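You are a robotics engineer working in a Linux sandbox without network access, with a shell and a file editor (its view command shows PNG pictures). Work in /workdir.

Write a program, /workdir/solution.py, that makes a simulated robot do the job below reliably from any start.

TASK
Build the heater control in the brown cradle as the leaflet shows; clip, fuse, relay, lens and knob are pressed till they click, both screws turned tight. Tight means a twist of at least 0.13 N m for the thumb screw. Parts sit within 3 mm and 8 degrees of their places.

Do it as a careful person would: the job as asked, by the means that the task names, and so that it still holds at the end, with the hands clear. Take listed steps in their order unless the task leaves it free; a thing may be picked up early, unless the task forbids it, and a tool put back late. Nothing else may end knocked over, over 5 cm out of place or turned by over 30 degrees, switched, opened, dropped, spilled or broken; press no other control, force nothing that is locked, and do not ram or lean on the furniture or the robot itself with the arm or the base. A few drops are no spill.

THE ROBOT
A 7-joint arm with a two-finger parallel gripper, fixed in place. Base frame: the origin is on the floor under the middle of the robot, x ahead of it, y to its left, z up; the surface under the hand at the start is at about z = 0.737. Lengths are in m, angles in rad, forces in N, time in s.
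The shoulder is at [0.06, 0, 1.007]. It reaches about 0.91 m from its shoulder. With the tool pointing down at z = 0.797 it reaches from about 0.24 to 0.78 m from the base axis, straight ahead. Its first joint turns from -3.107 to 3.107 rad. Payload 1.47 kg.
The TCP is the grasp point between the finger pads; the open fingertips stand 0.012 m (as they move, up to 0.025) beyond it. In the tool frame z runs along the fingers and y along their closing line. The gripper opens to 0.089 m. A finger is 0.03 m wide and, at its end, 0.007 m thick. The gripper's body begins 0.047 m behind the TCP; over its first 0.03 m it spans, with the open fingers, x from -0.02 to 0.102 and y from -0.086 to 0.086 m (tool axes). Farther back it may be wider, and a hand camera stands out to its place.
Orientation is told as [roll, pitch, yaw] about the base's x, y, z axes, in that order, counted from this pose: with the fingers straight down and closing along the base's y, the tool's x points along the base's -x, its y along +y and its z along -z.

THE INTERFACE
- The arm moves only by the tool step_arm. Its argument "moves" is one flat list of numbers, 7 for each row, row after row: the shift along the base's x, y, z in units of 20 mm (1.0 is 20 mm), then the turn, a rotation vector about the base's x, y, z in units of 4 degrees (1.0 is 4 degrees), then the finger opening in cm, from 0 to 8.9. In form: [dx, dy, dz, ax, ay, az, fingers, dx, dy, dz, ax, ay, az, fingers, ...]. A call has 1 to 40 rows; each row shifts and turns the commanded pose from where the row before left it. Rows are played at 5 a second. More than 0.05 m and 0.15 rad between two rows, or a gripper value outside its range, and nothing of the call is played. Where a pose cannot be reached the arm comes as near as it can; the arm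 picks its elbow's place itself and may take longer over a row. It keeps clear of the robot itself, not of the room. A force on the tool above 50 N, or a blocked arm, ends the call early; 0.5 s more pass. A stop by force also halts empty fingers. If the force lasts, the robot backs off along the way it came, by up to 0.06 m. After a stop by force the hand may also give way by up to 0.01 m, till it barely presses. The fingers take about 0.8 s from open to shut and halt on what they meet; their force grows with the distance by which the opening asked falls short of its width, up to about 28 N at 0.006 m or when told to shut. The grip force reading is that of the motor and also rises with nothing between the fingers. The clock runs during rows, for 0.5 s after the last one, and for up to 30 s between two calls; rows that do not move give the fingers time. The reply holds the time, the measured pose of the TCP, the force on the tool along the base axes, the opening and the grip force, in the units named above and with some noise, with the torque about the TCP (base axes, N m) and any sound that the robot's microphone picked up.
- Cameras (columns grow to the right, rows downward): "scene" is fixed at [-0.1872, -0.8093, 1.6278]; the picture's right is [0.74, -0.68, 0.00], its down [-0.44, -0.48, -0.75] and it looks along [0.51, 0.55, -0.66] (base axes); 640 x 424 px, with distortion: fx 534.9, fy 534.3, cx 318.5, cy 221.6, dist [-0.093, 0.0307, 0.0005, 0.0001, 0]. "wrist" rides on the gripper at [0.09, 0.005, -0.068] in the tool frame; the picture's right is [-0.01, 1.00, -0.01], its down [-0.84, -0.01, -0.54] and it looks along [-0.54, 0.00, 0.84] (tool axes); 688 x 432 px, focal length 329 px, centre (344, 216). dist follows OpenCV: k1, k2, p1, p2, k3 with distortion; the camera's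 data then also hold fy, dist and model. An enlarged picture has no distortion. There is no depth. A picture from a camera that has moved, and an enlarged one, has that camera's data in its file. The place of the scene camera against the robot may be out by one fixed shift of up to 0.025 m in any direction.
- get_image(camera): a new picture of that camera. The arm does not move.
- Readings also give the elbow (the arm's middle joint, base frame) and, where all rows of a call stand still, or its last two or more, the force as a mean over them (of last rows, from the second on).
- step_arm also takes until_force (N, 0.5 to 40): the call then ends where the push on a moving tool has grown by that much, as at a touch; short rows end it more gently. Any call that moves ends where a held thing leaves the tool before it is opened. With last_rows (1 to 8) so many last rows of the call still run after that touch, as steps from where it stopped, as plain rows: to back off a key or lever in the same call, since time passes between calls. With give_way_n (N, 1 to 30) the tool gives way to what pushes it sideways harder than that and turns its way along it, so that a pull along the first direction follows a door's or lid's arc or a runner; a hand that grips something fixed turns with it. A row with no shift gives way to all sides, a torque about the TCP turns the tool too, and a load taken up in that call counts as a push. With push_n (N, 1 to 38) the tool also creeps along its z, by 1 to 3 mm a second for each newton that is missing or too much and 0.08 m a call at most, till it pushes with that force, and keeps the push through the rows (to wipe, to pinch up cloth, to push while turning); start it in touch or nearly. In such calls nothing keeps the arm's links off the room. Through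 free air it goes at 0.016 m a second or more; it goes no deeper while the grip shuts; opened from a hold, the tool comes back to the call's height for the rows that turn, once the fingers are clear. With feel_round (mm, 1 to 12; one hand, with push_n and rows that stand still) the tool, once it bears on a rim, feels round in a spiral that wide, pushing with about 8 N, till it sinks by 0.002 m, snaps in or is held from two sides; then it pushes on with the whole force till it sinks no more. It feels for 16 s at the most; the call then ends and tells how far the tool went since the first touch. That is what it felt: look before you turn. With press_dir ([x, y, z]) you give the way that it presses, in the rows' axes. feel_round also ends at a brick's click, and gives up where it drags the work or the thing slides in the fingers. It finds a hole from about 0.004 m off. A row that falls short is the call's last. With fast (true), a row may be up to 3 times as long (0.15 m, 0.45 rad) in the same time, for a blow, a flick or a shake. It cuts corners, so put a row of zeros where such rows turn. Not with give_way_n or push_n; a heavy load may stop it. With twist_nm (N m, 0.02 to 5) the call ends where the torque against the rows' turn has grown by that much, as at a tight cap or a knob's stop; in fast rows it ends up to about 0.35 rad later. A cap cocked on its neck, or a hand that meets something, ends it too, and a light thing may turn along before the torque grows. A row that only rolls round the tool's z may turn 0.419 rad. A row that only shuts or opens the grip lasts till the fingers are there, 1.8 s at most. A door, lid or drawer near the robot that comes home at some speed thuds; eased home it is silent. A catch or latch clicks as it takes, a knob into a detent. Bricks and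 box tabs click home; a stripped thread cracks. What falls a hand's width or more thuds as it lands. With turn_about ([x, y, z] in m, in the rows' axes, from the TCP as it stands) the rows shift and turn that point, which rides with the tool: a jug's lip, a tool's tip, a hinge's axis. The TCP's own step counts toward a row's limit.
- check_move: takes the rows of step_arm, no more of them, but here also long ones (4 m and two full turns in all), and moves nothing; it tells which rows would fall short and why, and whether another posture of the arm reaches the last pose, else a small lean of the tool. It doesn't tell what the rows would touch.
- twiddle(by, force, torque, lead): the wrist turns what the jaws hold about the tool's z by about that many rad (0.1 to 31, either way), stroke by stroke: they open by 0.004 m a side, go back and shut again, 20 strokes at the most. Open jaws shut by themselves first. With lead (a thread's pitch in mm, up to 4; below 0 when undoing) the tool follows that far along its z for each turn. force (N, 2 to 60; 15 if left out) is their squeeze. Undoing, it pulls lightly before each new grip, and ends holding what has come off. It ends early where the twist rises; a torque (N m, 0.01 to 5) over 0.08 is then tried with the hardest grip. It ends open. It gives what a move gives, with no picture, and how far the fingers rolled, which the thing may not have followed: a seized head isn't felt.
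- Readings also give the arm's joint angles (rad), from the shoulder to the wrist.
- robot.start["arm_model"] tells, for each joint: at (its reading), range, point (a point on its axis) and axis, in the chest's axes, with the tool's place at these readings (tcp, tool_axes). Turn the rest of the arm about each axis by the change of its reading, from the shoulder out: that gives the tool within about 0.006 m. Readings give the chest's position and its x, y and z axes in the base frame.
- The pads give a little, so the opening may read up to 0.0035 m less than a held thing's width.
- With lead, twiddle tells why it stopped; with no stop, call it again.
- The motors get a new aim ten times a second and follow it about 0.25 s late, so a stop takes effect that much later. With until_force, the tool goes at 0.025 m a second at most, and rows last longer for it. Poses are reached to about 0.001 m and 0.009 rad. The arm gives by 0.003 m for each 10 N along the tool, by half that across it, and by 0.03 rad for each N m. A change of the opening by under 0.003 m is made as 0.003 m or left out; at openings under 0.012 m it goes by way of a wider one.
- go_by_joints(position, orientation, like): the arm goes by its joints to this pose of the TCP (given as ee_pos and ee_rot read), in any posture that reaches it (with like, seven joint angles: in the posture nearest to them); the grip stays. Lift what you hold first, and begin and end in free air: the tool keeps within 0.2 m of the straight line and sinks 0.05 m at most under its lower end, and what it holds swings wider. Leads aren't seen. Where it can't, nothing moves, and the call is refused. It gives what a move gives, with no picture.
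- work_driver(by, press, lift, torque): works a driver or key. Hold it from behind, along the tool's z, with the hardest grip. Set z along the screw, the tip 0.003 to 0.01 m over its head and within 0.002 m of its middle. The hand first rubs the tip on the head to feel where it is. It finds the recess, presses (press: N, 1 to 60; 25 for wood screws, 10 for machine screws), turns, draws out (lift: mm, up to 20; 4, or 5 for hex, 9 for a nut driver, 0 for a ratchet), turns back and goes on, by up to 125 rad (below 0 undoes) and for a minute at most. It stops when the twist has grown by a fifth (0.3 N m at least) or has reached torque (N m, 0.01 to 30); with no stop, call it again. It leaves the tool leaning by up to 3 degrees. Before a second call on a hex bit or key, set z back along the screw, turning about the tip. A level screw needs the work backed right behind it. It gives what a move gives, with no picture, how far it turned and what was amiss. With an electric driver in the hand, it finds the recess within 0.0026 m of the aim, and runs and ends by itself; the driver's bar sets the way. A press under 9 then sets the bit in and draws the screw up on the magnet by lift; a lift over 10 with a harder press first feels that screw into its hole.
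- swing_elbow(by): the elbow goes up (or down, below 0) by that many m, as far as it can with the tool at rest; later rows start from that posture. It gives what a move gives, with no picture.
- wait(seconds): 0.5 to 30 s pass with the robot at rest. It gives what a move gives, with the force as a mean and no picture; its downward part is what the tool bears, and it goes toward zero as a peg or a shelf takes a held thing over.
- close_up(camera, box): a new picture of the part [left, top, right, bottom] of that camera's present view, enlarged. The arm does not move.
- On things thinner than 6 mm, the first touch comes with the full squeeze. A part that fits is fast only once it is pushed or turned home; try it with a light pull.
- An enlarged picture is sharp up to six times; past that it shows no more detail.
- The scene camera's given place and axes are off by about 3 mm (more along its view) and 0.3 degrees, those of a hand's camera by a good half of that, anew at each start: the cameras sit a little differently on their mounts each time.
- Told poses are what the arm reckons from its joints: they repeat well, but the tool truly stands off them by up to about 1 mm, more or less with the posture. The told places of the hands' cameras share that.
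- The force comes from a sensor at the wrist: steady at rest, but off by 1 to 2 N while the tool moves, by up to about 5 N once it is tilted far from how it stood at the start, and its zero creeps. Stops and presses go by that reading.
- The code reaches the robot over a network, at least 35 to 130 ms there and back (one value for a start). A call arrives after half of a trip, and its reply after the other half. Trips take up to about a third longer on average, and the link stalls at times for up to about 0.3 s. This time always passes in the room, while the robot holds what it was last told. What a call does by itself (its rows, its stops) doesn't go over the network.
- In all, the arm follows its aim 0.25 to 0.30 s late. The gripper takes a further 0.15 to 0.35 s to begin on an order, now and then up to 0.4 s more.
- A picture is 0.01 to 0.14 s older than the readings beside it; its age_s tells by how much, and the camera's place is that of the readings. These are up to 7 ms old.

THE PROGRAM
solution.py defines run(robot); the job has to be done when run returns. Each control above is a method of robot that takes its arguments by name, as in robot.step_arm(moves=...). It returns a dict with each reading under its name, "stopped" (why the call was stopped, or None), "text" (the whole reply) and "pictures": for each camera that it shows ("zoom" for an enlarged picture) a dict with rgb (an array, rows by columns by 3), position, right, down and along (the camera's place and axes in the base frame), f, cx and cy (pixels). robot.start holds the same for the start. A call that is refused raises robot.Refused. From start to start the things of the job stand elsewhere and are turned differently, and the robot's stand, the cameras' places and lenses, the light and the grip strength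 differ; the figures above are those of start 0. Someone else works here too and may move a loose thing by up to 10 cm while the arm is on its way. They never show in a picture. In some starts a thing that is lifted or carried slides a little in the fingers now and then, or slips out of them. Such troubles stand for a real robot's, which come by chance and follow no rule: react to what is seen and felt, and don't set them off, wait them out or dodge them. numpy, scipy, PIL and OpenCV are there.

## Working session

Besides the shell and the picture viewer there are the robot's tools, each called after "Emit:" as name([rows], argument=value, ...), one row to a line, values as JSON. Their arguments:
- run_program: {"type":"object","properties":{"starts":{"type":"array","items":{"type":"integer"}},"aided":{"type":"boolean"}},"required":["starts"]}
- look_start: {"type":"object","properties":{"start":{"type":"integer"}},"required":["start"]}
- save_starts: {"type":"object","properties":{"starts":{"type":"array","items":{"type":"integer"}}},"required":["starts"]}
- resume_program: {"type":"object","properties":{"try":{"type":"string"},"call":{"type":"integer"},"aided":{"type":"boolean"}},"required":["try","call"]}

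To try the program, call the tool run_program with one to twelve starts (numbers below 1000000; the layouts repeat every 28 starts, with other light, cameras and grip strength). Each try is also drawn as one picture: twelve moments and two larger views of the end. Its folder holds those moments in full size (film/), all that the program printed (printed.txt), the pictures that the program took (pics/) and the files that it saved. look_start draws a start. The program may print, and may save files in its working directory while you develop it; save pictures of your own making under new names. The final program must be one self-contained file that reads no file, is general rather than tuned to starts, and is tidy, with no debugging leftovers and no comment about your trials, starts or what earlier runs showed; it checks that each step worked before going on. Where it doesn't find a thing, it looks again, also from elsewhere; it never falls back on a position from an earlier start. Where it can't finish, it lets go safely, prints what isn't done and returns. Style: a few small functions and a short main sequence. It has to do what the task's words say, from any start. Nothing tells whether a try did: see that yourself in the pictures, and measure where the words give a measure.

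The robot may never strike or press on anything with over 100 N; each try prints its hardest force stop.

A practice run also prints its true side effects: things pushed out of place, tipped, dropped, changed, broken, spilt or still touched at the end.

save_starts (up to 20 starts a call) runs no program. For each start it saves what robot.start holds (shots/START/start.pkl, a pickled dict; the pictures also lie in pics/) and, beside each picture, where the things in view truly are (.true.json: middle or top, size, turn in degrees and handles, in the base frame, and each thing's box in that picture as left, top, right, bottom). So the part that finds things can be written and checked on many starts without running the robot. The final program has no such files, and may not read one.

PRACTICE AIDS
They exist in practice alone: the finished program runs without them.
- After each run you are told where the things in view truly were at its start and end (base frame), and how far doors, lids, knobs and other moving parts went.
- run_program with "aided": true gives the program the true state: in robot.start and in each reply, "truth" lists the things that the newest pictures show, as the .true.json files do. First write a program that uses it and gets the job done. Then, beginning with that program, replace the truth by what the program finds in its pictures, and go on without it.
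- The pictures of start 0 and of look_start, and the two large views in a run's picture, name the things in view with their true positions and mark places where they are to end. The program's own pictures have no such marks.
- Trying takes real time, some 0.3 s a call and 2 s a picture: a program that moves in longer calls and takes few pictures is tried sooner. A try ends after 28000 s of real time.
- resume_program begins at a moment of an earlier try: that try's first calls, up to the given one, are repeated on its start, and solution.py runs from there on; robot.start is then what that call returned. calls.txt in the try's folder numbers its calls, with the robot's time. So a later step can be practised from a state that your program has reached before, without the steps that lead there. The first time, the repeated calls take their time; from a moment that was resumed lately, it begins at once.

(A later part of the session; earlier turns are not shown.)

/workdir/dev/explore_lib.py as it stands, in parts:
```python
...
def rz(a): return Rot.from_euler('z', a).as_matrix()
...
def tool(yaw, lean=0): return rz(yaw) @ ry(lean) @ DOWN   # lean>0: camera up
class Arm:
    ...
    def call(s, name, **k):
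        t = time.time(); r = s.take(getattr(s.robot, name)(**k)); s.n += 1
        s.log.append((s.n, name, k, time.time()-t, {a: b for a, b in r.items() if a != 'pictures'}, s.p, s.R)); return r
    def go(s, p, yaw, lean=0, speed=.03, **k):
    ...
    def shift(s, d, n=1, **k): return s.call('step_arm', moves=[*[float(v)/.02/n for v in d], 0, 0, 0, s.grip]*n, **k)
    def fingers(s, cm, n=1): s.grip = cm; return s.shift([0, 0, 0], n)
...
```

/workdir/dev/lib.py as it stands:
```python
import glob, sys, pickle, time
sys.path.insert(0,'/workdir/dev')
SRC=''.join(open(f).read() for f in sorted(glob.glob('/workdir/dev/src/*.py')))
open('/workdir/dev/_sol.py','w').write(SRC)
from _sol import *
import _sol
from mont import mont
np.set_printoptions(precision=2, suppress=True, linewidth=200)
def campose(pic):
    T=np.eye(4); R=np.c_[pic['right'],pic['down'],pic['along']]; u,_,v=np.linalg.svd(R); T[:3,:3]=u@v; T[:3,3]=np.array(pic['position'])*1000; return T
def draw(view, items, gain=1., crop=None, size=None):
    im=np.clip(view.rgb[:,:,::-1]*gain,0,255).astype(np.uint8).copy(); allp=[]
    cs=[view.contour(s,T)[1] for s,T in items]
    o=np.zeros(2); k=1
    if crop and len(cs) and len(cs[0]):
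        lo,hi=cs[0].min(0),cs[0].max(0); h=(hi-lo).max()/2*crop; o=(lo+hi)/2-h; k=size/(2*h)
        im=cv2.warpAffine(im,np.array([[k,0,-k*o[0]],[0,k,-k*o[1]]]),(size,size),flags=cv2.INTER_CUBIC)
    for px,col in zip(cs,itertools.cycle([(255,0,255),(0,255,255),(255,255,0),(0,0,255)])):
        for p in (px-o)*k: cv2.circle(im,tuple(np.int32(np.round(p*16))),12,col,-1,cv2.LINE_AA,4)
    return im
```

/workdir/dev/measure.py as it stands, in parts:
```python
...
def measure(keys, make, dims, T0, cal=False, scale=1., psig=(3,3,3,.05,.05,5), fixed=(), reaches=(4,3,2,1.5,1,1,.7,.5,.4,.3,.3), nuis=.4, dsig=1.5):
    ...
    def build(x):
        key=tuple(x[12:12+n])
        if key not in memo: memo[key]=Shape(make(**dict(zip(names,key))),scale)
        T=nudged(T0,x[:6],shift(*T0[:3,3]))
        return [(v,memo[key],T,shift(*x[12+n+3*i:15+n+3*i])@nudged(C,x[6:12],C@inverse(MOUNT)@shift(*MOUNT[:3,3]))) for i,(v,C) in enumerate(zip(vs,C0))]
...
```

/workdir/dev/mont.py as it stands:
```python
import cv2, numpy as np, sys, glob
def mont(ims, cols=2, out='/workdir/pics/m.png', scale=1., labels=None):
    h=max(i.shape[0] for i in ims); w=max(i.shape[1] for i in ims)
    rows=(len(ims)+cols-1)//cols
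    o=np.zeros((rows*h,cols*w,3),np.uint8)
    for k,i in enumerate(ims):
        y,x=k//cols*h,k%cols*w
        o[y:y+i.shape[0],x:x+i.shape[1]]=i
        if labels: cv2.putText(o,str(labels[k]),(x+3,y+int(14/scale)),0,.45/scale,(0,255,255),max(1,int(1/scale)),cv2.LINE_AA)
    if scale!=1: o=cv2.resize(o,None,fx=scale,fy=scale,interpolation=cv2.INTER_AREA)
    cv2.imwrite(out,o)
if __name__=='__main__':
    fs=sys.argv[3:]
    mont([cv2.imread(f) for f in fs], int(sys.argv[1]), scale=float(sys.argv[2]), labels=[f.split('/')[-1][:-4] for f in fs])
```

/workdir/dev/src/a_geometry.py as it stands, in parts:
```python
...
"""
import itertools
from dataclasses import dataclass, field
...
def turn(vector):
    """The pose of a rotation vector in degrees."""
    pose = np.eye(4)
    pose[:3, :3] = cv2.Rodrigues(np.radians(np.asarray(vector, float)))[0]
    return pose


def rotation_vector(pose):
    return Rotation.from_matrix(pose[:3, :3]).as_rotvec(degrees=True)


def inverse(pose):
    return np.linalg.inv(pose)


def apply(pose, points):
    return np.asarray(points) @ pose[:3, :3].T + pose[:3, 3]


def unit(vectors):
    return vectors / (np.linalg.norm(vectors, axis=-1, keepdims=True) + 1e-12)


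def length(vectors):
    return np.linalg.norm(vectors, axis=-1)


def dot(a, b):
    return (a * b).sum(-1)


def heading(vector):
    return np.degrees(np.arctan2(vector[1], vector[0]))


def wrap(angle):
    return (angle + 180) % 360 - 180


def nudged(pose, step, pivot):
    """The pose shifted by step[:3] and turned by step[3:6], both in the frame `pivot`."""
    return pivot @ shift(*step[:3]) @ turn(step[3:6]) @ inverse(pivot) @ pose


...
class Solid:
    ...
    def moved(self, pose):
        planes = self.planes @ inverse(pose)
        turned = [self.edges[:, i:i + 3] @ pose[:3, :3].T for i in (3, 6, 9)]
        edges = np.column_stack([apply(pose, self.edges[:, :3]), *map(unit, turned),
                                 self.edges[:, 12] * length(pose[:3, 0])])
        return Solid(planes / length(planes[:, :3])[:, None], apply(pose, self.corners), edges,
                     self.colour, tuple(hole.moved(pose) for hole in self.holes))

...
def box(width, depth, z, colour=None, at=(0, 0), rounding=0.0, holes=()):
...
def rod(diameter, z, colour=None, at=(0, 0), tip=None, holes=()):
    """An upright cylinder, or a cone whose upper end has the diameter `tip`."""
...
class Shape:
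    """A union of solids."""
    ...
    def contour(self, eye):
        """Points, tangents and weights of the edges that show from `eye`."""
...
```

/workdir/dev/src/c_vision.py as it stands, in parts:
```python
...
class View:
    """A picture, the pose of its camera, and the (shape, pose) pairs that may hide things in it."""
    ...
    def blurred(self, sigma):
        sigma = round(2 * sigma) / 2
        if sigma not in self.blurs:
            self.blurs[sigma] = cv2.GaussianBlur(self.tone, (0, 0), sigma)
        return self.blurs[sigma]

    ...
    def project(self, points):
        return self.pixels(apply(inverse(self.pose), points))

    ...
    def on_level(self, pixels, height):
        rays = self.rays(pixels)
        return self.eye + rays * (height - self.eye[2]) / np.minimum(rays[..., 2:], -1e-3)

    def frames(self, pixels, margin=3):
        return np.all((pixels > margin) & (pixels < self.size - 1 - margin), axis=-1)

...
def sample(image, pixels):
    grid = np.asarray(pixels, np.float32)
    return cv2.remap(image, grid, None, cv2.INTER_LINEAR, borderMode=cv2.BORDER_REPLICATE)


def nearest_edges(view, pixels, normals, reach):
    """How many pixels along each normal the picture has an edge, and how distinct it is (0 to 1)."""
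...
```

```bash
cd /workdir && python3 - <<'EOF'
import pickle,numpy as np
L=pickle.load(open('runs/007_start0/log.pkl','rb'))
q=np.array([l[4]['joint angles'] for l in L if 'joint angles' in l[4]])
print(q[::12,[2,6]].T.round(1).tolist())
EOF
cat dev/explore_lib.py > solution.py; cat >> solution.py <<'EOF'
def run(robot):
    a = Arm(robot); D=np.radians
    cov=[t for t in robot.start['truth'] if 'cover' in t['name']][0]; C=np.array(cov['centre']); yaw=D(cov['yaw'])
    a.go([.35,.3,1.0],D(200)); print(a.q,a.r['time'])
    r=a.call('go_by_joints',position=[.5,.1,.95],orientation=[0,0,1.8],like=[.2,0,0,2,0,1.1,1.5]); print(a.q,a.p,r['time'],r['stopped'])
    def to(p,R,n,**k):
        d=[*((p-a.p)/.02/n),*(Rot.from_matrix(R@a.R.T).as_rotvec()/D(4)/n),a.grip]
        r=a.call('step_arm',moves=[float(x) for x in d]*n,**k); print(r['stopped'],1000*(a.p-p),a.q,r['grip_width'],r['ft_force'])
    ax=rz(yaw)[:,0]; rho=D(20)
    if np.cross(ax,[0,0,-1])[0]<0: ax=-ax
    R=Rot.from_rotvec(ax*rho).as_matrix()@tool(yaw+np.pi)
    tip=C.copy(); tip[2]=cov['foot_top_z'][0]+.003+(.036+.007)*np.sin(rho)
    p=tip-R[:,2]*.020
    a.fingers(7.6)
    to(p-R[:,2]*.08,R,15); to(p-R[:,2]*.0,R,20,until_force=5)
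    a.fingers(0,2); print(a.r['grip_width'],a.r['ft_force']); a.call('get_image',camera='wrist')
    to(p+[0,0,.04],R,6); a.call('get_image',camera='wrist')
    to(p+[-.09,0,.04],R,6)
    to(p+[-.09,0,-.005],R,20,until_force=3); a.call('get_image',camera='wrist')
    a.fingers(7.6); to(p+[-.09,0,.1],R,6); a.fingers(0)
    for lean in (0,15,30,45,60,-30):
        a.go([.72,.32,.84],D(116),D(lean)); R=tool(D(116),D(lean))
        a.go(np.array([.72,.32,.765])-R[:,2]*.0243,D(116),D(lean))
        r=a.shift([0,0,-.04],20,until_force=2); print(lean,a.p[2],(a.p+a.R[:,2]*.0244)[2],a.q,r['elbow']); a.shift([0,0,.08],4)
EOF
```

```text
[[0.2, 0.1, -0.3, 0.1, 0.6, 0.8, 0.9, 0.4, 0.1, 0.5, 0.1, 0.2, 0.5, 0.6], [1.2, 1.8, 1.8, 1.9, 1.8, 0.3, -0.4, 0.1, 0.0, -0.1, -1.8, -1.8, -1.9, -1.6]]
```

Emit:
run_program(starts=[2], aided=true)

```text
start 2: the program crashed; ended at 33 s after 16 calls; force stops 0; side effects: none; picture: runs/011_start2/film.png
truly, at the start (base frame, m): grey chassis middle [0.368, 0.628, 0.755], turned -106.0 degrees; ceramic terminal block middle [0.204, 0.682, 0.743], turned -72.0 degrees; brass terminal middle [0.669, 0.248, 0.747], turned -142.0 degrees; brass terminal middle [0.453, 0.076, 0.747], turned 77.0 degrees; brass terminal middle [0.332, 0.25, 0.747], turned -109.0 degrees; bimetal cut-out middle [0.235, 0.568, 0.745], turned -31.0 degrees; yellow capacitor middle [0.132, 0.626, 0.746], turned 75.0 degrees; cord grommet middle [0.349, 0.313, 0.745], turned -80.0 degrees; cord grommet middle [0.267, 0.458, 0.745], turned 179.0 degrees; neon lamp middle [0.424, 0.161, 0.749], turned 96.0 degrees; white cam spindle middle [0.245, 0.36, 0.763], turned -27.0 degrees; green reset plunger middle [0.598, 0.125, 0.766], turned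 -52.0 degrees; cream cover middle [0.838, 0.189, 0.75], turned -77.0 degrees; copper saddle clip middle [0.472, 0.487, 0.742], turned -86.0 degrees; red fuse carrier middle [0.455, 0.534, 0.741], turned -32.0 degrees; blue relay middle [0.315, 0.434, 0.745], turned 59.0 degrees
truly, at the end (base frame, m): grey chassis middle [0.368, 0.628, 0.755], turned -106.0 degrees; ceramic terminal block middle [0.204, 0.682, 0.743], turned -72.0 degrees; brass terminal middle [0.669, 0.248, 0.747], turned -142.0 degrees; brass terminal middle [0.453, 0.076, 0.747], turned 77.0 degrees; brass terminal middle [0.332, 0.25, 0.747], turned -109.0 degrees; bimetal cut-out middle [0.235, 0.568, 0.745], turned -31.0 degrees; yellow capacitor middle [0.132, 0.626, 0.746], turned 75.0 degrees; cord grommet middle [0.349, 0.313, 0.745], turned -80.0 degrees; cord grommet middle [0.267, 0.458, 0.745], turned 179.0 degrees; neon lamp middle [0.424, 0.161, 0.749], turned 96.0 degrees; white cam spindle middle [0.245, 0.36, 0.763], turned -27.0 degrees; green reset plunger middle [0.598, 0.125, 0.766], turned -52.0 degrees; cream cover middle [0.873, 0.197, 0.75], turned -77.0 degrees; copper saddle clip middle [0.472, 0.487, 0.742], turned -86.0 degrees; red fuse carrier middle [0.455, 0.534, 0.741], turned -32.0 degrees; blue relay middle [0.315, 0.434, 0.745], turned 59.0 degrees
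[ 0.958 -0.201 -0.145  2.159 -0.031  1.18   0.476] 4.6
[ 0.291 -0.044 -0.068  2.142  0.     1.044  1.56 ] [0.4999 0.0996 0.95  ] 6.8 None
None [-0.5746 -0.6062 -0.3761] [ 0.241  0.949 -0.002  1.077 -0.007  0.77   1.59 ] 0.0759 [-0.1, 0.2, -0.2]
None [ 1.1651 -0.6612  1.5993] [ 0.237  1.239 -0.002  0.766  0.003  0.78   1.581] 0.0759 [-0.1, 0.3, 0.1]
0.0 [-0.8, 0.3, 1.4]
None [ 0.0651  0.0388 -1.0007] [ 0.241  1.175 -0.005  0.777  0.005  0.84   1.585] 0.0 [-0.2, 0.2, 0.0]
None [-0.3349 -0.0612 -0.3007] [ 0.295  0.764 -0.028  1.513  0.     0.518  1.623] 0.0 [-0.2, 0.3, -0.2]
None [0.2651 0.2388 0.9993] [ 0.297  0.848 -0.03   1.506  0.005  0.443  1.62 ] 0.0 [-0.3, 0.4, 0.1]
None [-0.3349 -0.0612 -0.3007] [ 0.305  0.67  -0.044  1.492  0.01   0.632  1.618] 0.0756 [-0.1, 0.3, 0.1]
Traceback (most recent call last):
  File "solution.py", line 69, in run
    a.go([.72,.32,.84],D(116),D(lean)); R=tool(D(116),D(lean))
    ~~~~^^^^^^^^^^^^^^^^^^^^^^^^^^^^^^
  File "solution.py", line 32, in go
    for i in range(0, n, 40): r = s.call('step_arm', moves=[float(v) for row in rows[i:i+40] for v in row], **k)
                                  ~~~~~~^^^^^^^^^^^^^^^^^^^^^^^^^^^^^^^^^^^^^^^^^^^^^^^^^^^^^^^^^^^^^^^^^^^^^^^^
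  File "solution.py", line 19, in call
    t = time.time(); r = s.take(getattr(s.robot, name)(**k)); s.n += 1
                                ~~~~~~~~~~~~~~~~~~~~~~^^^^^
Refused: row 1 steps farther than a row can; nothing moved
```

```bash
cd /workdir && cat dev/explore_lib.py > solution.py; cat >> solution.py <<'EOF'
def run(robot):
    a = Arm(robot); D=np.radians
    def cover():
        r=a.call('get_image',camera='scene'); t=[t for t in r['truth'] if 'cover' in t['name']][0]; print('cover',t['centre'],t['yaw']); return t
    cov=cover(); C=np.array(cov['centre']); yaw=D(cov['yaw']-90); d=rz(yaw)[:,0]
    a.go([.35,.3,1.0],D(200)); a.fingers(8)
    R=tool(yaw,D(25)); p=C+[0,0,.014]-R@[-.015,0,.015]
    a.go(p+[0,0,.1],yaw,D(25)); a.go(p+[0,0,.01],yaw,D(25)); a.shift([0,0,-.02],10,until_force=2); print(a.shift([0,0,-.003],2)['ft_force'])
    for i in range(3): print(a.shift(d*.01,4)['ft_force']); cover()
    for i in range(1): print(a.shift(-d*.03,10)['ft_force'])
    a.shift([0,0,.08],4); C=np.array(cover()['centre'])
    R=tool(yaw,D(42)); p=C-d*.052+[0,0,-.004]-R@[-.015,0,.015]
    a.go(p+[0,0,.08],yaw,D(42)); a.go(p,yaw,D(42),until_force=4); print(a.err,a.q)
    for i in range(3): print(a.shift(d*.03,8)['ft_force']); cover()
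    a.shift([0,0,.1],4); a.fingers(0)
    for lean in (0,15,30,45,60,-30):
        a.go([.72,.32,.88],D(160),D(lean)); R=tool(D(160),D(lean))
        if lean<0: R=tool(D(110),D(lean)); a.go([.7,.32,.88],D(110),D(lean)); a.go(np.array([.70,.32,.765])-R[:,2]*.0243,D(110),D(lean))
        else: a.go(np.array([.70,.32,.765])-R[:,2]*.0243,D(160),D(lean))
        r=a.shift([0,0,-.04],20,until_force=2); print(lean,a.p[2],(a.p+a.R[:,2]*.0244)[2].round(4),a.q,r['elbow']); a.shift([0,0,.08],4)
EOF
```

```text
(no output)
```

Emit:
run_program(starts=[2], aided=true)

```text
start 2: the program ran to its end; ended at 90 s after 51 calls; force stops 0; side effects: none; picture: runs/012_start2/film.png
truly, at the start (base frame, m): grey chassis middle [0.368, 0.628, 0.755], turned -106.0 degrees; ceramic terminal block middle [0.204, 0.682, 0.743], turned -72.0 degrees; brass terminal middle [0.669, 0.248, 0.747], turned -142.0 degrees; brass terminal middle [0.453, 0.076, 0.747], turned 77.0 degrees; brass terminal middle [0.332, 0.25, 0.747], turned -109.0 degrees; bimetal cut-out middle [0.235, 0.568, 0.745], turned -31.0 degrees; yellow capacitor middle [0.132, 0.626, 0.746], turned 75.0 degrees; cord grommet middle [0.349, 0.313, 0.745], turned -80.0 degrees; cord grommet middle [0.267, 0.458, 0.745], turned 179.0 degrees; neon lamp middle [0.424, 0.161, 0.749], turned 96.0 degrees; white cam spindle middle [0.245, 0.36, 0.763], turned -27.0 degrees; green reset plunger middle [0.598, 0.125, 0.766], turned -52.0 degrees; cream cover middle [0.838, 0.189, 0.75], turned -77.0 degrees; copper saddle clip middle [0.472, 0.487, 0.742], turned -86.0 degrees; red fuse carrier middle [0.455, 0.534, 0.741], turned -32.0 degrees; blue relay middle [0.315, 0.434, 0.745],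 turned 59.0 degrees
truly, at the end (base frame, m): grey chassis middle [0.368, 0.628, 0.755], turned -106.0 degrees; ceramic terminal block middle [0.204, 0.682, 0.743], turned -72.0 degrees; brass terminal middle [0.669, 0.248, 0.747], turned -142.0 degrees; brass terminal middle [0.453, 0.076, 0.747], turned 77.0 degrees; brass terminal middle [0.332, 0.25, 0.747], turned -109.0 degrees; bimetal cut-out middle [0.235, 0.568, 0.745], turned -31.0 degrees; cord grommet middle [0.349, 0.313, 0.745], turned -80.0 degrees; cord grommet middle [0.267, 0.458, 0.745], turned 179.0 degrees; neon lamp middle [0.424, 0.161, 0.749], turned 96.0 degrees; white cam spindle middle [0.245, 0.36, 0.763], turned -27.0 degrees; green reset plunger middle [0.598, 0.125, 0.766], turned -52.0 degrees; cream cover middle [0.756, 0.171, 0.75], turned -77.0 degrees; copper saddle clip middle [0.472, 0.487, 0.742], turned -86.0 degrees; red fuse carrier middle [0.455, 0.534, 0.741], turned -32.0 degrees; blue relay middle [0.315, 0.434, 0.745], turned 59.0 degrees; thumb screw middle [0.522, -0.008, 0.745], turned -1.0 degrees
cover [0.838, 0.189, 0.75] -77.0
[-0.6, -0.2, 3.1]
[1.0, 0.3, 3.6]
cover [0.831, 0.188, 0.75] -77.0
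[0.7, 0.1, 2.3]
cover [0.822, 0.186, 0.75] -76.0
[0.4, 0.1, 3.6]
cover [0.813, 0.184, 0.75] -76.0
[-1.1, 0.3, 3.3]
cover [0.838, 0.19, 0.75] -79.0
(array([-0.349 , -0.0472,  0.4159]), array([-2.9039, -0.6368,  1.0234])) [ 0.298  1.398 -0.131  0.707  0.208  0.311 -0.077]
[0.5, 0.5, 2.1]
cover [0.815, 0.184, 0.75] -77.0
[0.3, 0.5, 1.1]
cover [0.785, 0.177, 0.75] -77.0
[0.8, 0.6, 2.7]
cover [0.757, 0.171, 0.75] -77.0
0 0.7605 0.7361 [ 0.555  1.225 -0.241  0.728  0.241  1.21   0.731] [0.315, 0.1441, 1.0581]
15 0.7636 0.74 [ 0.737  1.004 -0.339  1.225  0.108  0.782  0.853] [0.274, 0.171, 1.123]
30 0.7647 0.7436 [ 0.939  0.962 -0.504  1.475 -0.079  0.48   1.1  ] [0.238, 0.2, 1.137]
45 0.764 0.7468 [ 1.183  1.07  -0.766  1.595 -0.243  0.304  1.428] [0.198, 0.241, 1.115]
60 0.761 0.7489 [ 1.419  1.319 -1.033  1.649 -0.284  0.216  1.74 ] [0.149, 0.2802, 1.0541]
-30 0.8236 0.7992 [ 0.545  1.164 -0.227  0.658  0.208  1.326  0.796] [0.3141, 0.1401, 1.0761]
```

```bash
cd /workdir/dev
cat > src/b_kit.py <<'EOF'


# ---------------------------------------------------------------- the kit, at its nominal size

def pocket(width, depth, top, at):
    return box(width + 4, depth + 4, (4, top), "grey", at, holes=[box(width, depth, (4, top + 0.01), at=at)])


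def socket(outer, inner, top, at):
    return rod(outer, (4, top), "grey", at, holes=[rod(inner, (4, top + 0.01), at=at)])


def capped(diameter, z, colour, tip, at=(0, 0)):
    """A cylinder from z[0] to z[1] that tapers from there to z[2]."""
    return [rod(diameter, z[:2], colour, at), rod(diameter, z[1:], colour, at, tip)]


POSTS = (-72, 18), (72, -18)
RACK_HOLES = {"lamp": [(-69, 24)], "plunger": [(-23, 24)], "screw": [(23, 24), (69, 24)]}

CRADLE = [box(231.7, 84, (0, 12), "brown", holes=[box(191, 59.1, (6, 12.01))]),
          rod(14, (12, 12.12), "white", (-106.8, -9)),
          *[rod(7, (12, 13), "steel", (x, y), 4) for x in (-107, 107) for y in (-32, 32)]]
RACK = [box(184, 88, (0, 17), "slate",
            holes=[*[rod(d, (8, 17.01), at=(x, y)) for d, x, y in
                     ((9, -69, 24), (9.7, -23, 24), (5, 23, 24), (5, 69, 24), (9.8, 69, -24))],
                   *[box(9.2, 9.2, (11.4, 17.01), at=(x, -24)) for x in (-69, -23, 23)]]),
        *[rod(7, (17, 18), "steel", (x, 0), 4) for x in (-84, 84)]]
CHASSIS = [box(190, 58, (0, 13), "grey", holes=[box(190.02, 11.2, (8, 13.01)), box(184, 52, (4, 13.01))]),
           pocket(19, 43, 9, (-53, 0)), pocket(11, 33, 9, (-28, 0)), pocket(10, 31, 9, (-6, 0)),
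           pocket(19, 25, 9, (17, -9)), pocket(19, 9, 9, (17, 16)),
           pocket(11, 17, 8, (-86, 0)), pocket(11, 17, 8, (86, 0)),
           socket(13.2, 8.8, 16, (-72, -16)), socket(13.2, 8.8, 10, (71, 15)),
           *[socket(9.2, 4.3, 36.6, at) for at in POSTS], *capped(4.9, (4, 9, 10), "grey", 3, (46, 0)),
           *[box(5, 5, (4, 19), "grey", (x, y), 0.8) for x in (-89.45, 89.45) for y in (-23.45, 23.45)]]
COVER = [box(190, 58, (0, 27), "cream",
             holes=[*[rod(d, (23.99, 27.01), at=at) for d, at in
                      ((5.5, POSTS[0]), (5.5, POSTS[1]), (10.4, (-72, -16)), (8, (46, 0)), (8.9, (71, 15)))],
                    box(190.02, 11, (-0.01, 5.6)), box(184, 52, (-0.01, 24))])]


@dataclass
class Kind:
    solids: list
    hold: tuple             # width, depth, bottom and top of the piece that the jaws take
    jaws: tuple             # the axes along which the jaws may close to fit it; none if it is round
    ups: tuple              # which of its directions can point up when it lies loose
    alike: int = 1          # how many turns about its z count as the same
    marks: tuple = ()       # faces of a plain box that show print or works
    clicks: bool = False


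KINDS = {
    "chassis": Kind(CHASSIS, (110, 58, 0, 13), (Y,), (Z,)),
    "block": Kind([box(18, 42, (0, 13), "ivory", rounding=0.3,
                       holes=[box(9, 9, (3.3, 13.01), at=(0, y)) for y in (-14, 0, 14)])],
                  (18, 42, 0, 13), (X, Y), (Z, X, Y, -Z), 2),
    "terminal": Kind([box(8, 8, (0, 17), "brass", rounding=0.3), *capped(7.2, (17, 20, 21), "steel", 5.9)],
                     (8, 8, 0, 17), (X, Y), (Z, X, -Z), 4),
    "cut-out": Kind([box(8.7, 30, (0, 18), "iron")], (8.7, 30, 0, 18), (X, Y), (Z, X, Y), marks=(-X, -Y)),
    "clip": Kind([box(13.3, 11.8, (0, 14.7), "copper", holes=[box(9.9, 11.82, (-0.01, 13))])],
                 (13.3, 11.8, 0, 14.7), (X,), (Y, Z, X, -Z), 2, clicks=True),
    "capacitor": Kind([box(18, 8, (0, 19), "yellow", rounding=1)], (18, 8, 0, 19), (X, Y), (Z, Y, X), 2),
    "relay": Kind([box(18, 24, (0, 24), "blue", rounding=1)], (18, 24, 0, 24), (X, Y), (X, Z), 2, (Z,), True),
    "fuse": Kind([box(10, 32, (0, 21), "red", rounding=1)], (10, 32, 0, 21), (X, Y), (X, Z, Y), 2, (Z,), True),
    "grommet": Kind([box(10, 16, (0, 18), "black", rounding=1.2),
                     rod(9, (5, 16), "black").moved(shift(z=9) @ turn(90 * Y))],
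                    (10, 16, 0, 18), (Y,), (Z, Y, X)),
    "plunger": Kind(capped(8.3, (0, 38.7, 42), "green", 5.2), (8.3, 8.3, 16, 38.5), (), (Z, X), 24),
    "spindle": Kind([rod(26, (0, 7.5), "white"), rod(18, (7.5, 10), "white"),
                     *capped(6, (10, 50.8, 52.4), "white", 4)], (6, 6, 18, 50), (), (Z, unit(X - 0.23 * Z)), 24),
    "lamp": Kind([rod(8, (0, 9.7), "black"), *capped(7.3, (9.7, 20.6, 23.9), "amber", 5)],
                 (7.3, 7.3, 10, 21), (), (Z, X), 24),
    "cover": Kind(COVER, (130, 58, 0, 27), (Y,), (Z,)),
    "screw": Kind([rod(3.8, (0, 10.3), "steel"), rod(10, (10.3, 15.3), "steel"), rod(17.9, (15.3, 25.4), "steel")],
                  (18, 18, 15.5, 25.4), (), (X, -Z), 24),
    "knob": Kind([rod(27.9, (0, 13.2), "black"), *capped(26.4, (13.2, 16.4, 18), "black", 23),
                  box(1.6, 9.4, (18, 18.12), "white", (0, 6.4))], (28, 28, 0, 13), (), (Z, X, -Z), clicks=True),
    "lens": Kind([rod(8, (0, 2.5), "orange"), *capped(13, (2.5, 10.6, 13.2), "orange", 10)],
                 (13, 13, 2.6, 10.6), (), (Z, X, -Z), 24, clicks=True),
}
EOF
cat >> src/c_vision.py <<'EOF'


def fit(views, shapes, arrange, spread, reaches):
    """The parameters for which arrange(parameters), a pose for each view, lays the shapes on the
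    pictures' edges. `spread` is how far each parameter is expected to be from zero."""
    values, stiffness = np.zeros(len(spread)), 1 / np.square(spread)
    for reach in reaches:
        poses = arrange(values)
        varied = [arrange(values + 1e-3 * step) for step in np.eye(len(values))]
        rows = [edge_equations(view, shape, poses[i], [other[i] for other in varied], reach)
                for i, (view, shape) in enumerate(zip(views, shapes))]
        weights, gaps, slopes = np.split(np.vstack(rows), [1, 2], axis=1)
        change = np.zeros(len(values))
        for attempt in range(6):
            softness = reach / (3 if attempt else 1)
            trust = 15 * weights / (1 + ((gaps - slopes @ change[:, None]) / softness) ** 2) ** 1.5
            change = np.linalg.solve(slopes.T @ (trust * slopes) + np.diag(stiffness),
                                     slopes.T @ (trust * gaps)[:, 0] - stiffness * values)
        values += change
    return values


def edge_equations(view, shape, pose, varied, reach):
    """For each contour point: its weight, its gap to the picture's edge, and how parameters move it."""
    points, pixels, normals, weights = view.contour(shape, pose)
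    if not len(points):
        return np.zeros((0, 2 + len(varied)))
    zoom = view.zoom(apply(pose, points.mean(0)))
    gaps, distinct = nearest_edges(view, pixels, normals, max(2.0, reach * zoom))
    slopes = [dot(view.project(apply(other, points)) - pixels, normals) / zoom / 1e-3 for other in varied]
    return np.column_stack([weights * distinct, gaps / zoom, *slopes])


def refine(views, shape, pose, spread=(3, 3, 1, 0.2, 0.2, 8), reaches=(2, 1.5, 1, 0.6, 0.4), axes=np.eye(4)):
    """The pose that suits the pictures best; `spread` is in mm and degrees along `axes`."""
    pivot = shift(*(apply(pose, shape.middle) - axes[:3, 3])) @ axes
    step = fit(views, [shape] * len(views), lambda s: [nudged(pose, s, pivot)] * len(views), spread, reaches)
    return nudged(pose, step, pivot)


def support(views, shape, pose):
    """The length of contour that lies on edges in the pictures, and the length that is in view."""
    found = total = 0.0
    for view in views:
        points, pixels, normals, weights = view.contour(shape, pose)
        if len(points):
            tolerance = 0.8 + 0.25 * view.zoom(apply(pose, points.mean(0)))
            gaps, distinct = nearest_edges(view, pixels, normals, 1.5 * tolerance)
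            found += (weights * distinct) @ np.exp(-(gaps / tolerance) ** 4)
            total += weights.sum()
    return found, total


def agreement(views, shape, pose):
    found, total = support(views, shape, pose)
    return found / (total + 3)
EOF
cat > src/d_arm.py <<'EOF'


# ---------------------------------------------------------------- the hand and the arm

class Trouble(Exception):
    """Something did not go as planned; the step can be tried again."""


DOWN = np.diag([-1.0, 1, -1, 1])


def hand_turn(facing, lean=0.0):
    """The tool's orientation with its camera facing that way; a positive lean lifts the camera."""
    return turn(facing * Z) @ turn(lean * Y) @ DOWN


def facing_and_lean(pose):
    return heading(pose[:3, 1]) - 90, np.degrees(np.arctan2(pose[2, 0], -pose[2, 2]))


def fingertip(opening):
    """How far the fingertips stand beyond the TCP; the fingers swing on links of 55 mm."""
    return np.sqrt(55 ** 2 - (opening / 2 - 9) ** 2) - 29.85


@functools.lru_cache(maxsize=32)
def finger_shape(opening):
    solids = []
    for side in (-1, 1):
        for inner, thickness, half, tip in ((0, 2, 14.7, fingertip(opening) - 1), (2, 5, 15.75, fingertip(opening))):
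            y = side * (opening / 2 + inner + thickness / 2)
            corner = rod(7.2, (-thickness / 2, thickness / 2), "black")
            solids += [box(2 * half, thickness, (tip - 41, tip - 3.6), "black", (0, y)),
                       box(2 * half - 7.2, thickness, (tip - 41, tip), "black", (0, y)),
                       *[corner.moved(shift(x * (half - 3.6), y, tip - 3.6) @ turn(90 * X)) for x in (-1, 1)]]
        solids.append(box(14.7, 7, (tip - 41, tip - 11), "black", (0, side * (opening / 2 + 10.5))))
    return Shape(solids)


@functools.lru_cache(maxsize=32)
def finger_screen(opening):
    """A generous outline of the fingers, for what they hide from the camera."""
    tip = fingertip(opening)
    return Shape([box(width, outer - inner, (tip - back, tip - front), at=(0, side * (opening + inner + outer) / 2))
                  for side in (-1, 1)
                  for width, inner, outer, front, back in ((29.6, -0.1, 2, 0.6, 42), (32.4, 1.7, 7.6, -0.4, 42),
                                                           (18, 7, 15, 10, 42), (32, 2, 18, 39, 60),
                                                           (32, 2, 36, 48, 80))])


def camera_pose(picture):
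    pose = shift(*(1000 * np.asarray(picture["position"])))
    axes = np.column_stack([picture["right"], picture["down"], picture["along"]])
    pose[:3, :3] = Rotation.from_matrix(axes).as_matrix()
    return pose


def between(start, goal, pace=30.0):
    """Rows along the straight way from one pose to another, at most `pace` mm apart."""
    way, spin = goal[:3, 3] - start[:3, 3], rotation_vector(inverse(start) @ goal)
    count = int(max(length(way) / pace, length(spin) / 7)) + 1
    return [shift(*(t * way)) @ start @ turn(t * spin) for t in np.arange(1, count + 1) / count]


class Arm:
    def __init__(self, robot):
        self.robot, self.clicked = robot, False
        self.note(robot.start)
        self.aim, self.opening = self.pose, self.width
        self.shoulder = 1000 * np.add(robot.start["chest position"], robot.start["arm_model"]["point"][1])
        picture = self.call("get_image", camera="wrist")["pictures"]["wrist"]
        self.lens = View(picture, inverse(self.pose) @ camera_pose(picture))
        self.correction = np.eye(4)

    def note(self, reply):
        self.pose = shift(*(1000 * np.asarray(reply["ee_pos"])))
        self.pose[:3, :3] = Rotation.from_euler("xyz", reply["ee_rot"]).as_matrix() @ DOWN[:3, :3]
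        self.force, self.joints = np.array(reply["ft_force"]), np.degrees(reply["joint angles"])
        self.width = float(np.clip(1000 * reply["grip_width"], 0, 89))

    def call(self, name, **arguments):
        reply = getattr(self.robot, name)(**arguments)
        if "ee_pos" in reply:
            self.note(reply)
        self.clicked |= "click" in reply["text"]
        return reply

    def rows(self, poses):
        return [float(value) for a, b in zip([self.aim, *poses], poses)
                for value in (*((b - a)[:3, 3] / 20), *(rotation_vector(b @ inverse(a)) / 4), self.opening / 10)]

    def follow(self, poses, **options):
        """Plays the poses as rows; returns why the arm stopped short, or None."""
        for first in range(0, len(poses), 40):
            batch = poses[first:first + 40]
            stopped = self.call("step_arm", moves=self.rows(batch), **options)["stopped"]
            if stopped:
                self.aim = self.aim_after_stop(batch) if "row's line" in stopped else self.pose
                return stopped
            self.aim = batch[-1]
        return None

    def aim_after_stop(self, batch):
        line = [pose for a, b in zip([self.aim, *batch], batch) for pose in between(a, b, 0.25)]
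        return min(line, key=lambda pose: length((pose - self.pose)[:3, 3]))

    def move(self, goal, pace=30.0, **options):
        return self.follow(between(self.aim, goal, pace), **options)

    def rise(self, height, pace=10.0, **options):
        return self.move(shift(z=height) @ self.aim, pace, **options)

    def set_fingers(self, opening):
        self.opening = float(np.clip(opening, 0, 89))
        self.follow([self.aim] * 2)

    def wrist_turn(self, pose):
        """Roughly the last joint's angle at a pose."""
        return wrap(heading(pose[:3, 3] - 150 * pose[:3, 2] - self.shoulder) - facing_and_lean(pose)[0] + 180)

    def wrist(self, pose):
        """Where the middle of the wrist is when it is turned toward the shoulder."""
        behind = pose[:3, 3] - 247 * pose[:3, 2]
        inward = self.shoulder - behind
        return behind + 76 * unit(inward - (inward @ pose[:3, 2]) * pose[:3, 2])

    def reaches(self, pose):
        stretch = self.wrist(pose) - self.shoulder
        return length(stretch) < 636 and length(stretch[:2]) > 118 and abs(self.wrist_turn(pose)) < 168

    def sweep(self, start, goal):
        """Rows from one pose to another that turn the hand the way its last joint allows."""
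        (facing, lean), (_, last_lean) = facing_and_lean(start), facing_and_lean(goal)
        ends = [pose[:3, 3] - 150 * pose[:3, 2] - self.shoulder for pose in (start, goal)]
        spin = wrap(heading(ends[1]) - heading(ends[0])) - self.wrist_turn(goal) + self.wrist_turn(start)
        way = goal[:3, 3] - start[:3, 3]
        count = int(max(length(way) / 30, np.hypot(spin, last_lean - lean) / 7)) + 1
        poses = [shift(*(start[:3, 3] + t * way)) @ hand_turn(facing + t * spin, lean + t * (last_lean - lean))
                 for t in np.arange(1, count) / count]
        return [pose for a, b in zip([start, *poses], [*poses, goal]) for pose in between(a, b, 31)]

    def view(self, point=None, radius=None):
        """A picture from the wrist; enlarged to `radius` mm round a point if one is given."""
        if point is None:
            picture = self.call("get_image", camera="wrist")["pictures"]["wrist"]
        else:
            local, size = apply(inverse(self.pose), point), self.lens.size
            half = size / 2 * np.clip(2 * radius * self.lens.zoom(local) / size[1], 1 / 6, 0.99)
            middle = np.clip(self.lens.project(local), half + 0.01, size - half - 0.01)
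            frame = [float(value) for value in (*(middle - half), *(middle + half))]
            picture = self.call("close_up", camera="wrist", box=frame)["pictures"]["zoom"]
        return View(picture, camera_pose(picture) @ self.correction,
                    [(finger_screen(round(2 * self.width) / 2), self.pose)])

    def viewpoint(self, point, facing, lean, slant, distance):
        """The pose from which the camera sees a point along a ray `slant` degrees off the vertical."""
        eye = point + distance * apply(turn(facing * Z) @ turn(-slant * Y), Z)
        return shift(*eye) @ hand_turn(facing, lean) @ shift(*-self.lens.eye)
EOF
sed -i 's/^import itertools/import functools\nimport itertools/' src/a_geometry.py
cat > src/f_setup.py <<'EOF'


# ---------------------------------------------------------------- getting to know the bench

def cradle_in(view):
    """A rough pose of the cradle if the picture shows all of it."""
    tone = view.blurred(1.0)
    for redness in (0.1, 0.2, 0.0, 0.3):
        mask = cv2.morphologyEx(np.uint8(tone[..., 0] - tone[..., 1] > redness), cv2.MORPH_OPEN, np.ones((7, 7)))
        for outline in cv2.findContours(mask, cv2.RETR_EXTERNAL, cv2.CHAIN_APPROX_SIMPLE)[0]:
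            points = np.float32(view.on_level(outline[:, 0], BENCH_HEIGHT + 12)[:, :2])
            middle, sides, angle = cv2.minAreaRect(points)
            if 190 < max(sides) < 290 and 65 < min(sides) < 125 and cv2.contourArea(points) > 0.6 * np.prod(sides) \
                    and view.frames(outline[:, 0]).all():
                scale = max(sides) / 233
                poses = [shift(*middle, BENCH_HEIGHT) @ turn((angle + 90 * (sides[0] < sides[1]) + flip) * Z)
                         @ np.diag([scale, scale, scale, 1]) for flip in (0, 180)]
                spot = [[(x, y, 12) for x in range(-114, -99, 2) for y in range(-16, -1, 2)]]
                return max(poses, key=lambda pose: sample(tone, view.project(apply(pose, spot))).mean())
    return None


BENCH_HEIGHT = 740.0


def find_cradle(arm):
    """Looks over the bench from high up, farther and farther to either side, till the cradle shows."""
    arm.opening = 89.0
    arm.rise(max(0, BENCH_HEIGHT + 340 - arm.aim[2, 3]), 30)
    ahead = heading(arm.pose[:3, 3] - arm.shoulder)
    for aside, distance in itertools.product((0, -25, 25, -50, 50, -80, 80), (400,)):
        place = arm.shoulder + distance * apply(turn((ahead + aside) * Z), X)
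        goal = shift(*place[:2], BENCH_HEIGHT + 340) @ hand_turn(ahead + aside + 180 - np.sign(arm.joints[6]) * 110, 10)
        arm.move(goal)
        pose = cradle_in(arm.view())
        if pose is not None:
            return pose
    raise Trouble("the cradle is not to be seen")


def calibrate(arm, rough):
    """Finds the cradle's pose, the kit's scale and the true place of the camera on the hand."""
    views = []
    for end, twists in ((-70, (60, 180, 300)), (70, (300, 180, 60))):
        point = apply(rough, (end, 0, 12))
        for twist in twists:
            goal = shift(*(point + 120 * Z)) @ hand_turn(heading(point - arm.shoulder) + twist)
            arm.follow([*arm.sweep(arm.aim, goal), goal])
            views.append(arm.view(point, 60))
    cradle = Shape(CRADLE)
    shapes, hands = [cradle] * len(views), []
    for opening in (12, 40, 70):
        arm.set_fingers(opening)
        views.append(arm.view(apply(arm.pose, 12 * Z), 24 + opening / 5))
        views[-1].screens = []
        shapes.append(finger_shape(arm.width))
        hands.append(arm.pose)

    def cradle_pose(values):
        return nudged(rough, values, shift(*rough[:3, 3])) @ np.diag([*[1 + values[6] / 100] * 3, 1])

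    def correction(values):
        return shift(*values[7:10]) @ turn(values[10:])

    def arrange(values):
        return [view.pose @ inverse(view.pose @ correction(values)) @ pose
                for view, pose in zip(views, [cradle_pose(values)] * 6 + hands)]

    values = fit(views, shapes, arrange, (10, 10, 10, 0.1, 0.1, 5, 4, 2, 2, 3, 0.1, 0.1, 0.1),
                 (12, 10, 8, 6, 4, 3, 2, 1.5, 1, 0.6, 0.4, 0.3))
    quality = [agreement([view], shape, pose) for view, shape, pose in zip(views, shapes, arrange(values))]
    print('cal', values, np.array(quality))  #DEV
    if np.median(quality[:6]) < 0.4:
        raise Trouble("the cradle does not look as expected")
    arm.correction = correction(values)
    arm.lens.pose = arm.lens.pose @ arm.correction
    pose = cradle_pose(values)
    scale = length(pose[:3, 0])
    return pose @ np.diag([1 / scale] * 3 + [1]), scale
EOF
cat > exp1.py <<'EOF'
import pickle
np.set_printoptions(precision=2, suppress=True, linewidth=200)
def run(robot):
    arm=Arm(robot); rough=find_cradle(arm); T,s=calibrate(arm,rough)
    print(T[:3,3],heading(T[:3,0]),s,robot.start['truth'][0]['size'][0]/.19,robot.start['truth'][0]['foot_top_z'][0])
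    out=[]; truth=[]
    arm.opening=89; arm.rise(220,30)
    for x,y in ((330,0),(0,-50),(-330,0)):
      for f in (0,180):
        p=apply(T,(x,y,0)); 
        g=shift(*apply(T,(x*.8,-70,350)))@hand_turn(heading(T[:3,0])+f,15)
        arm.follow([*arm.sweep(arm.aim,g),g]); v=arm.view(); out.append((v.rgb,v.focal,v.centre,v.pose,arm.pose))
    pickle.dump((T,s,out),open('wide.pkl','wb'))
EOF
cat src/*.py exp1.py > ../solution.py
```

```text
(no output)
```

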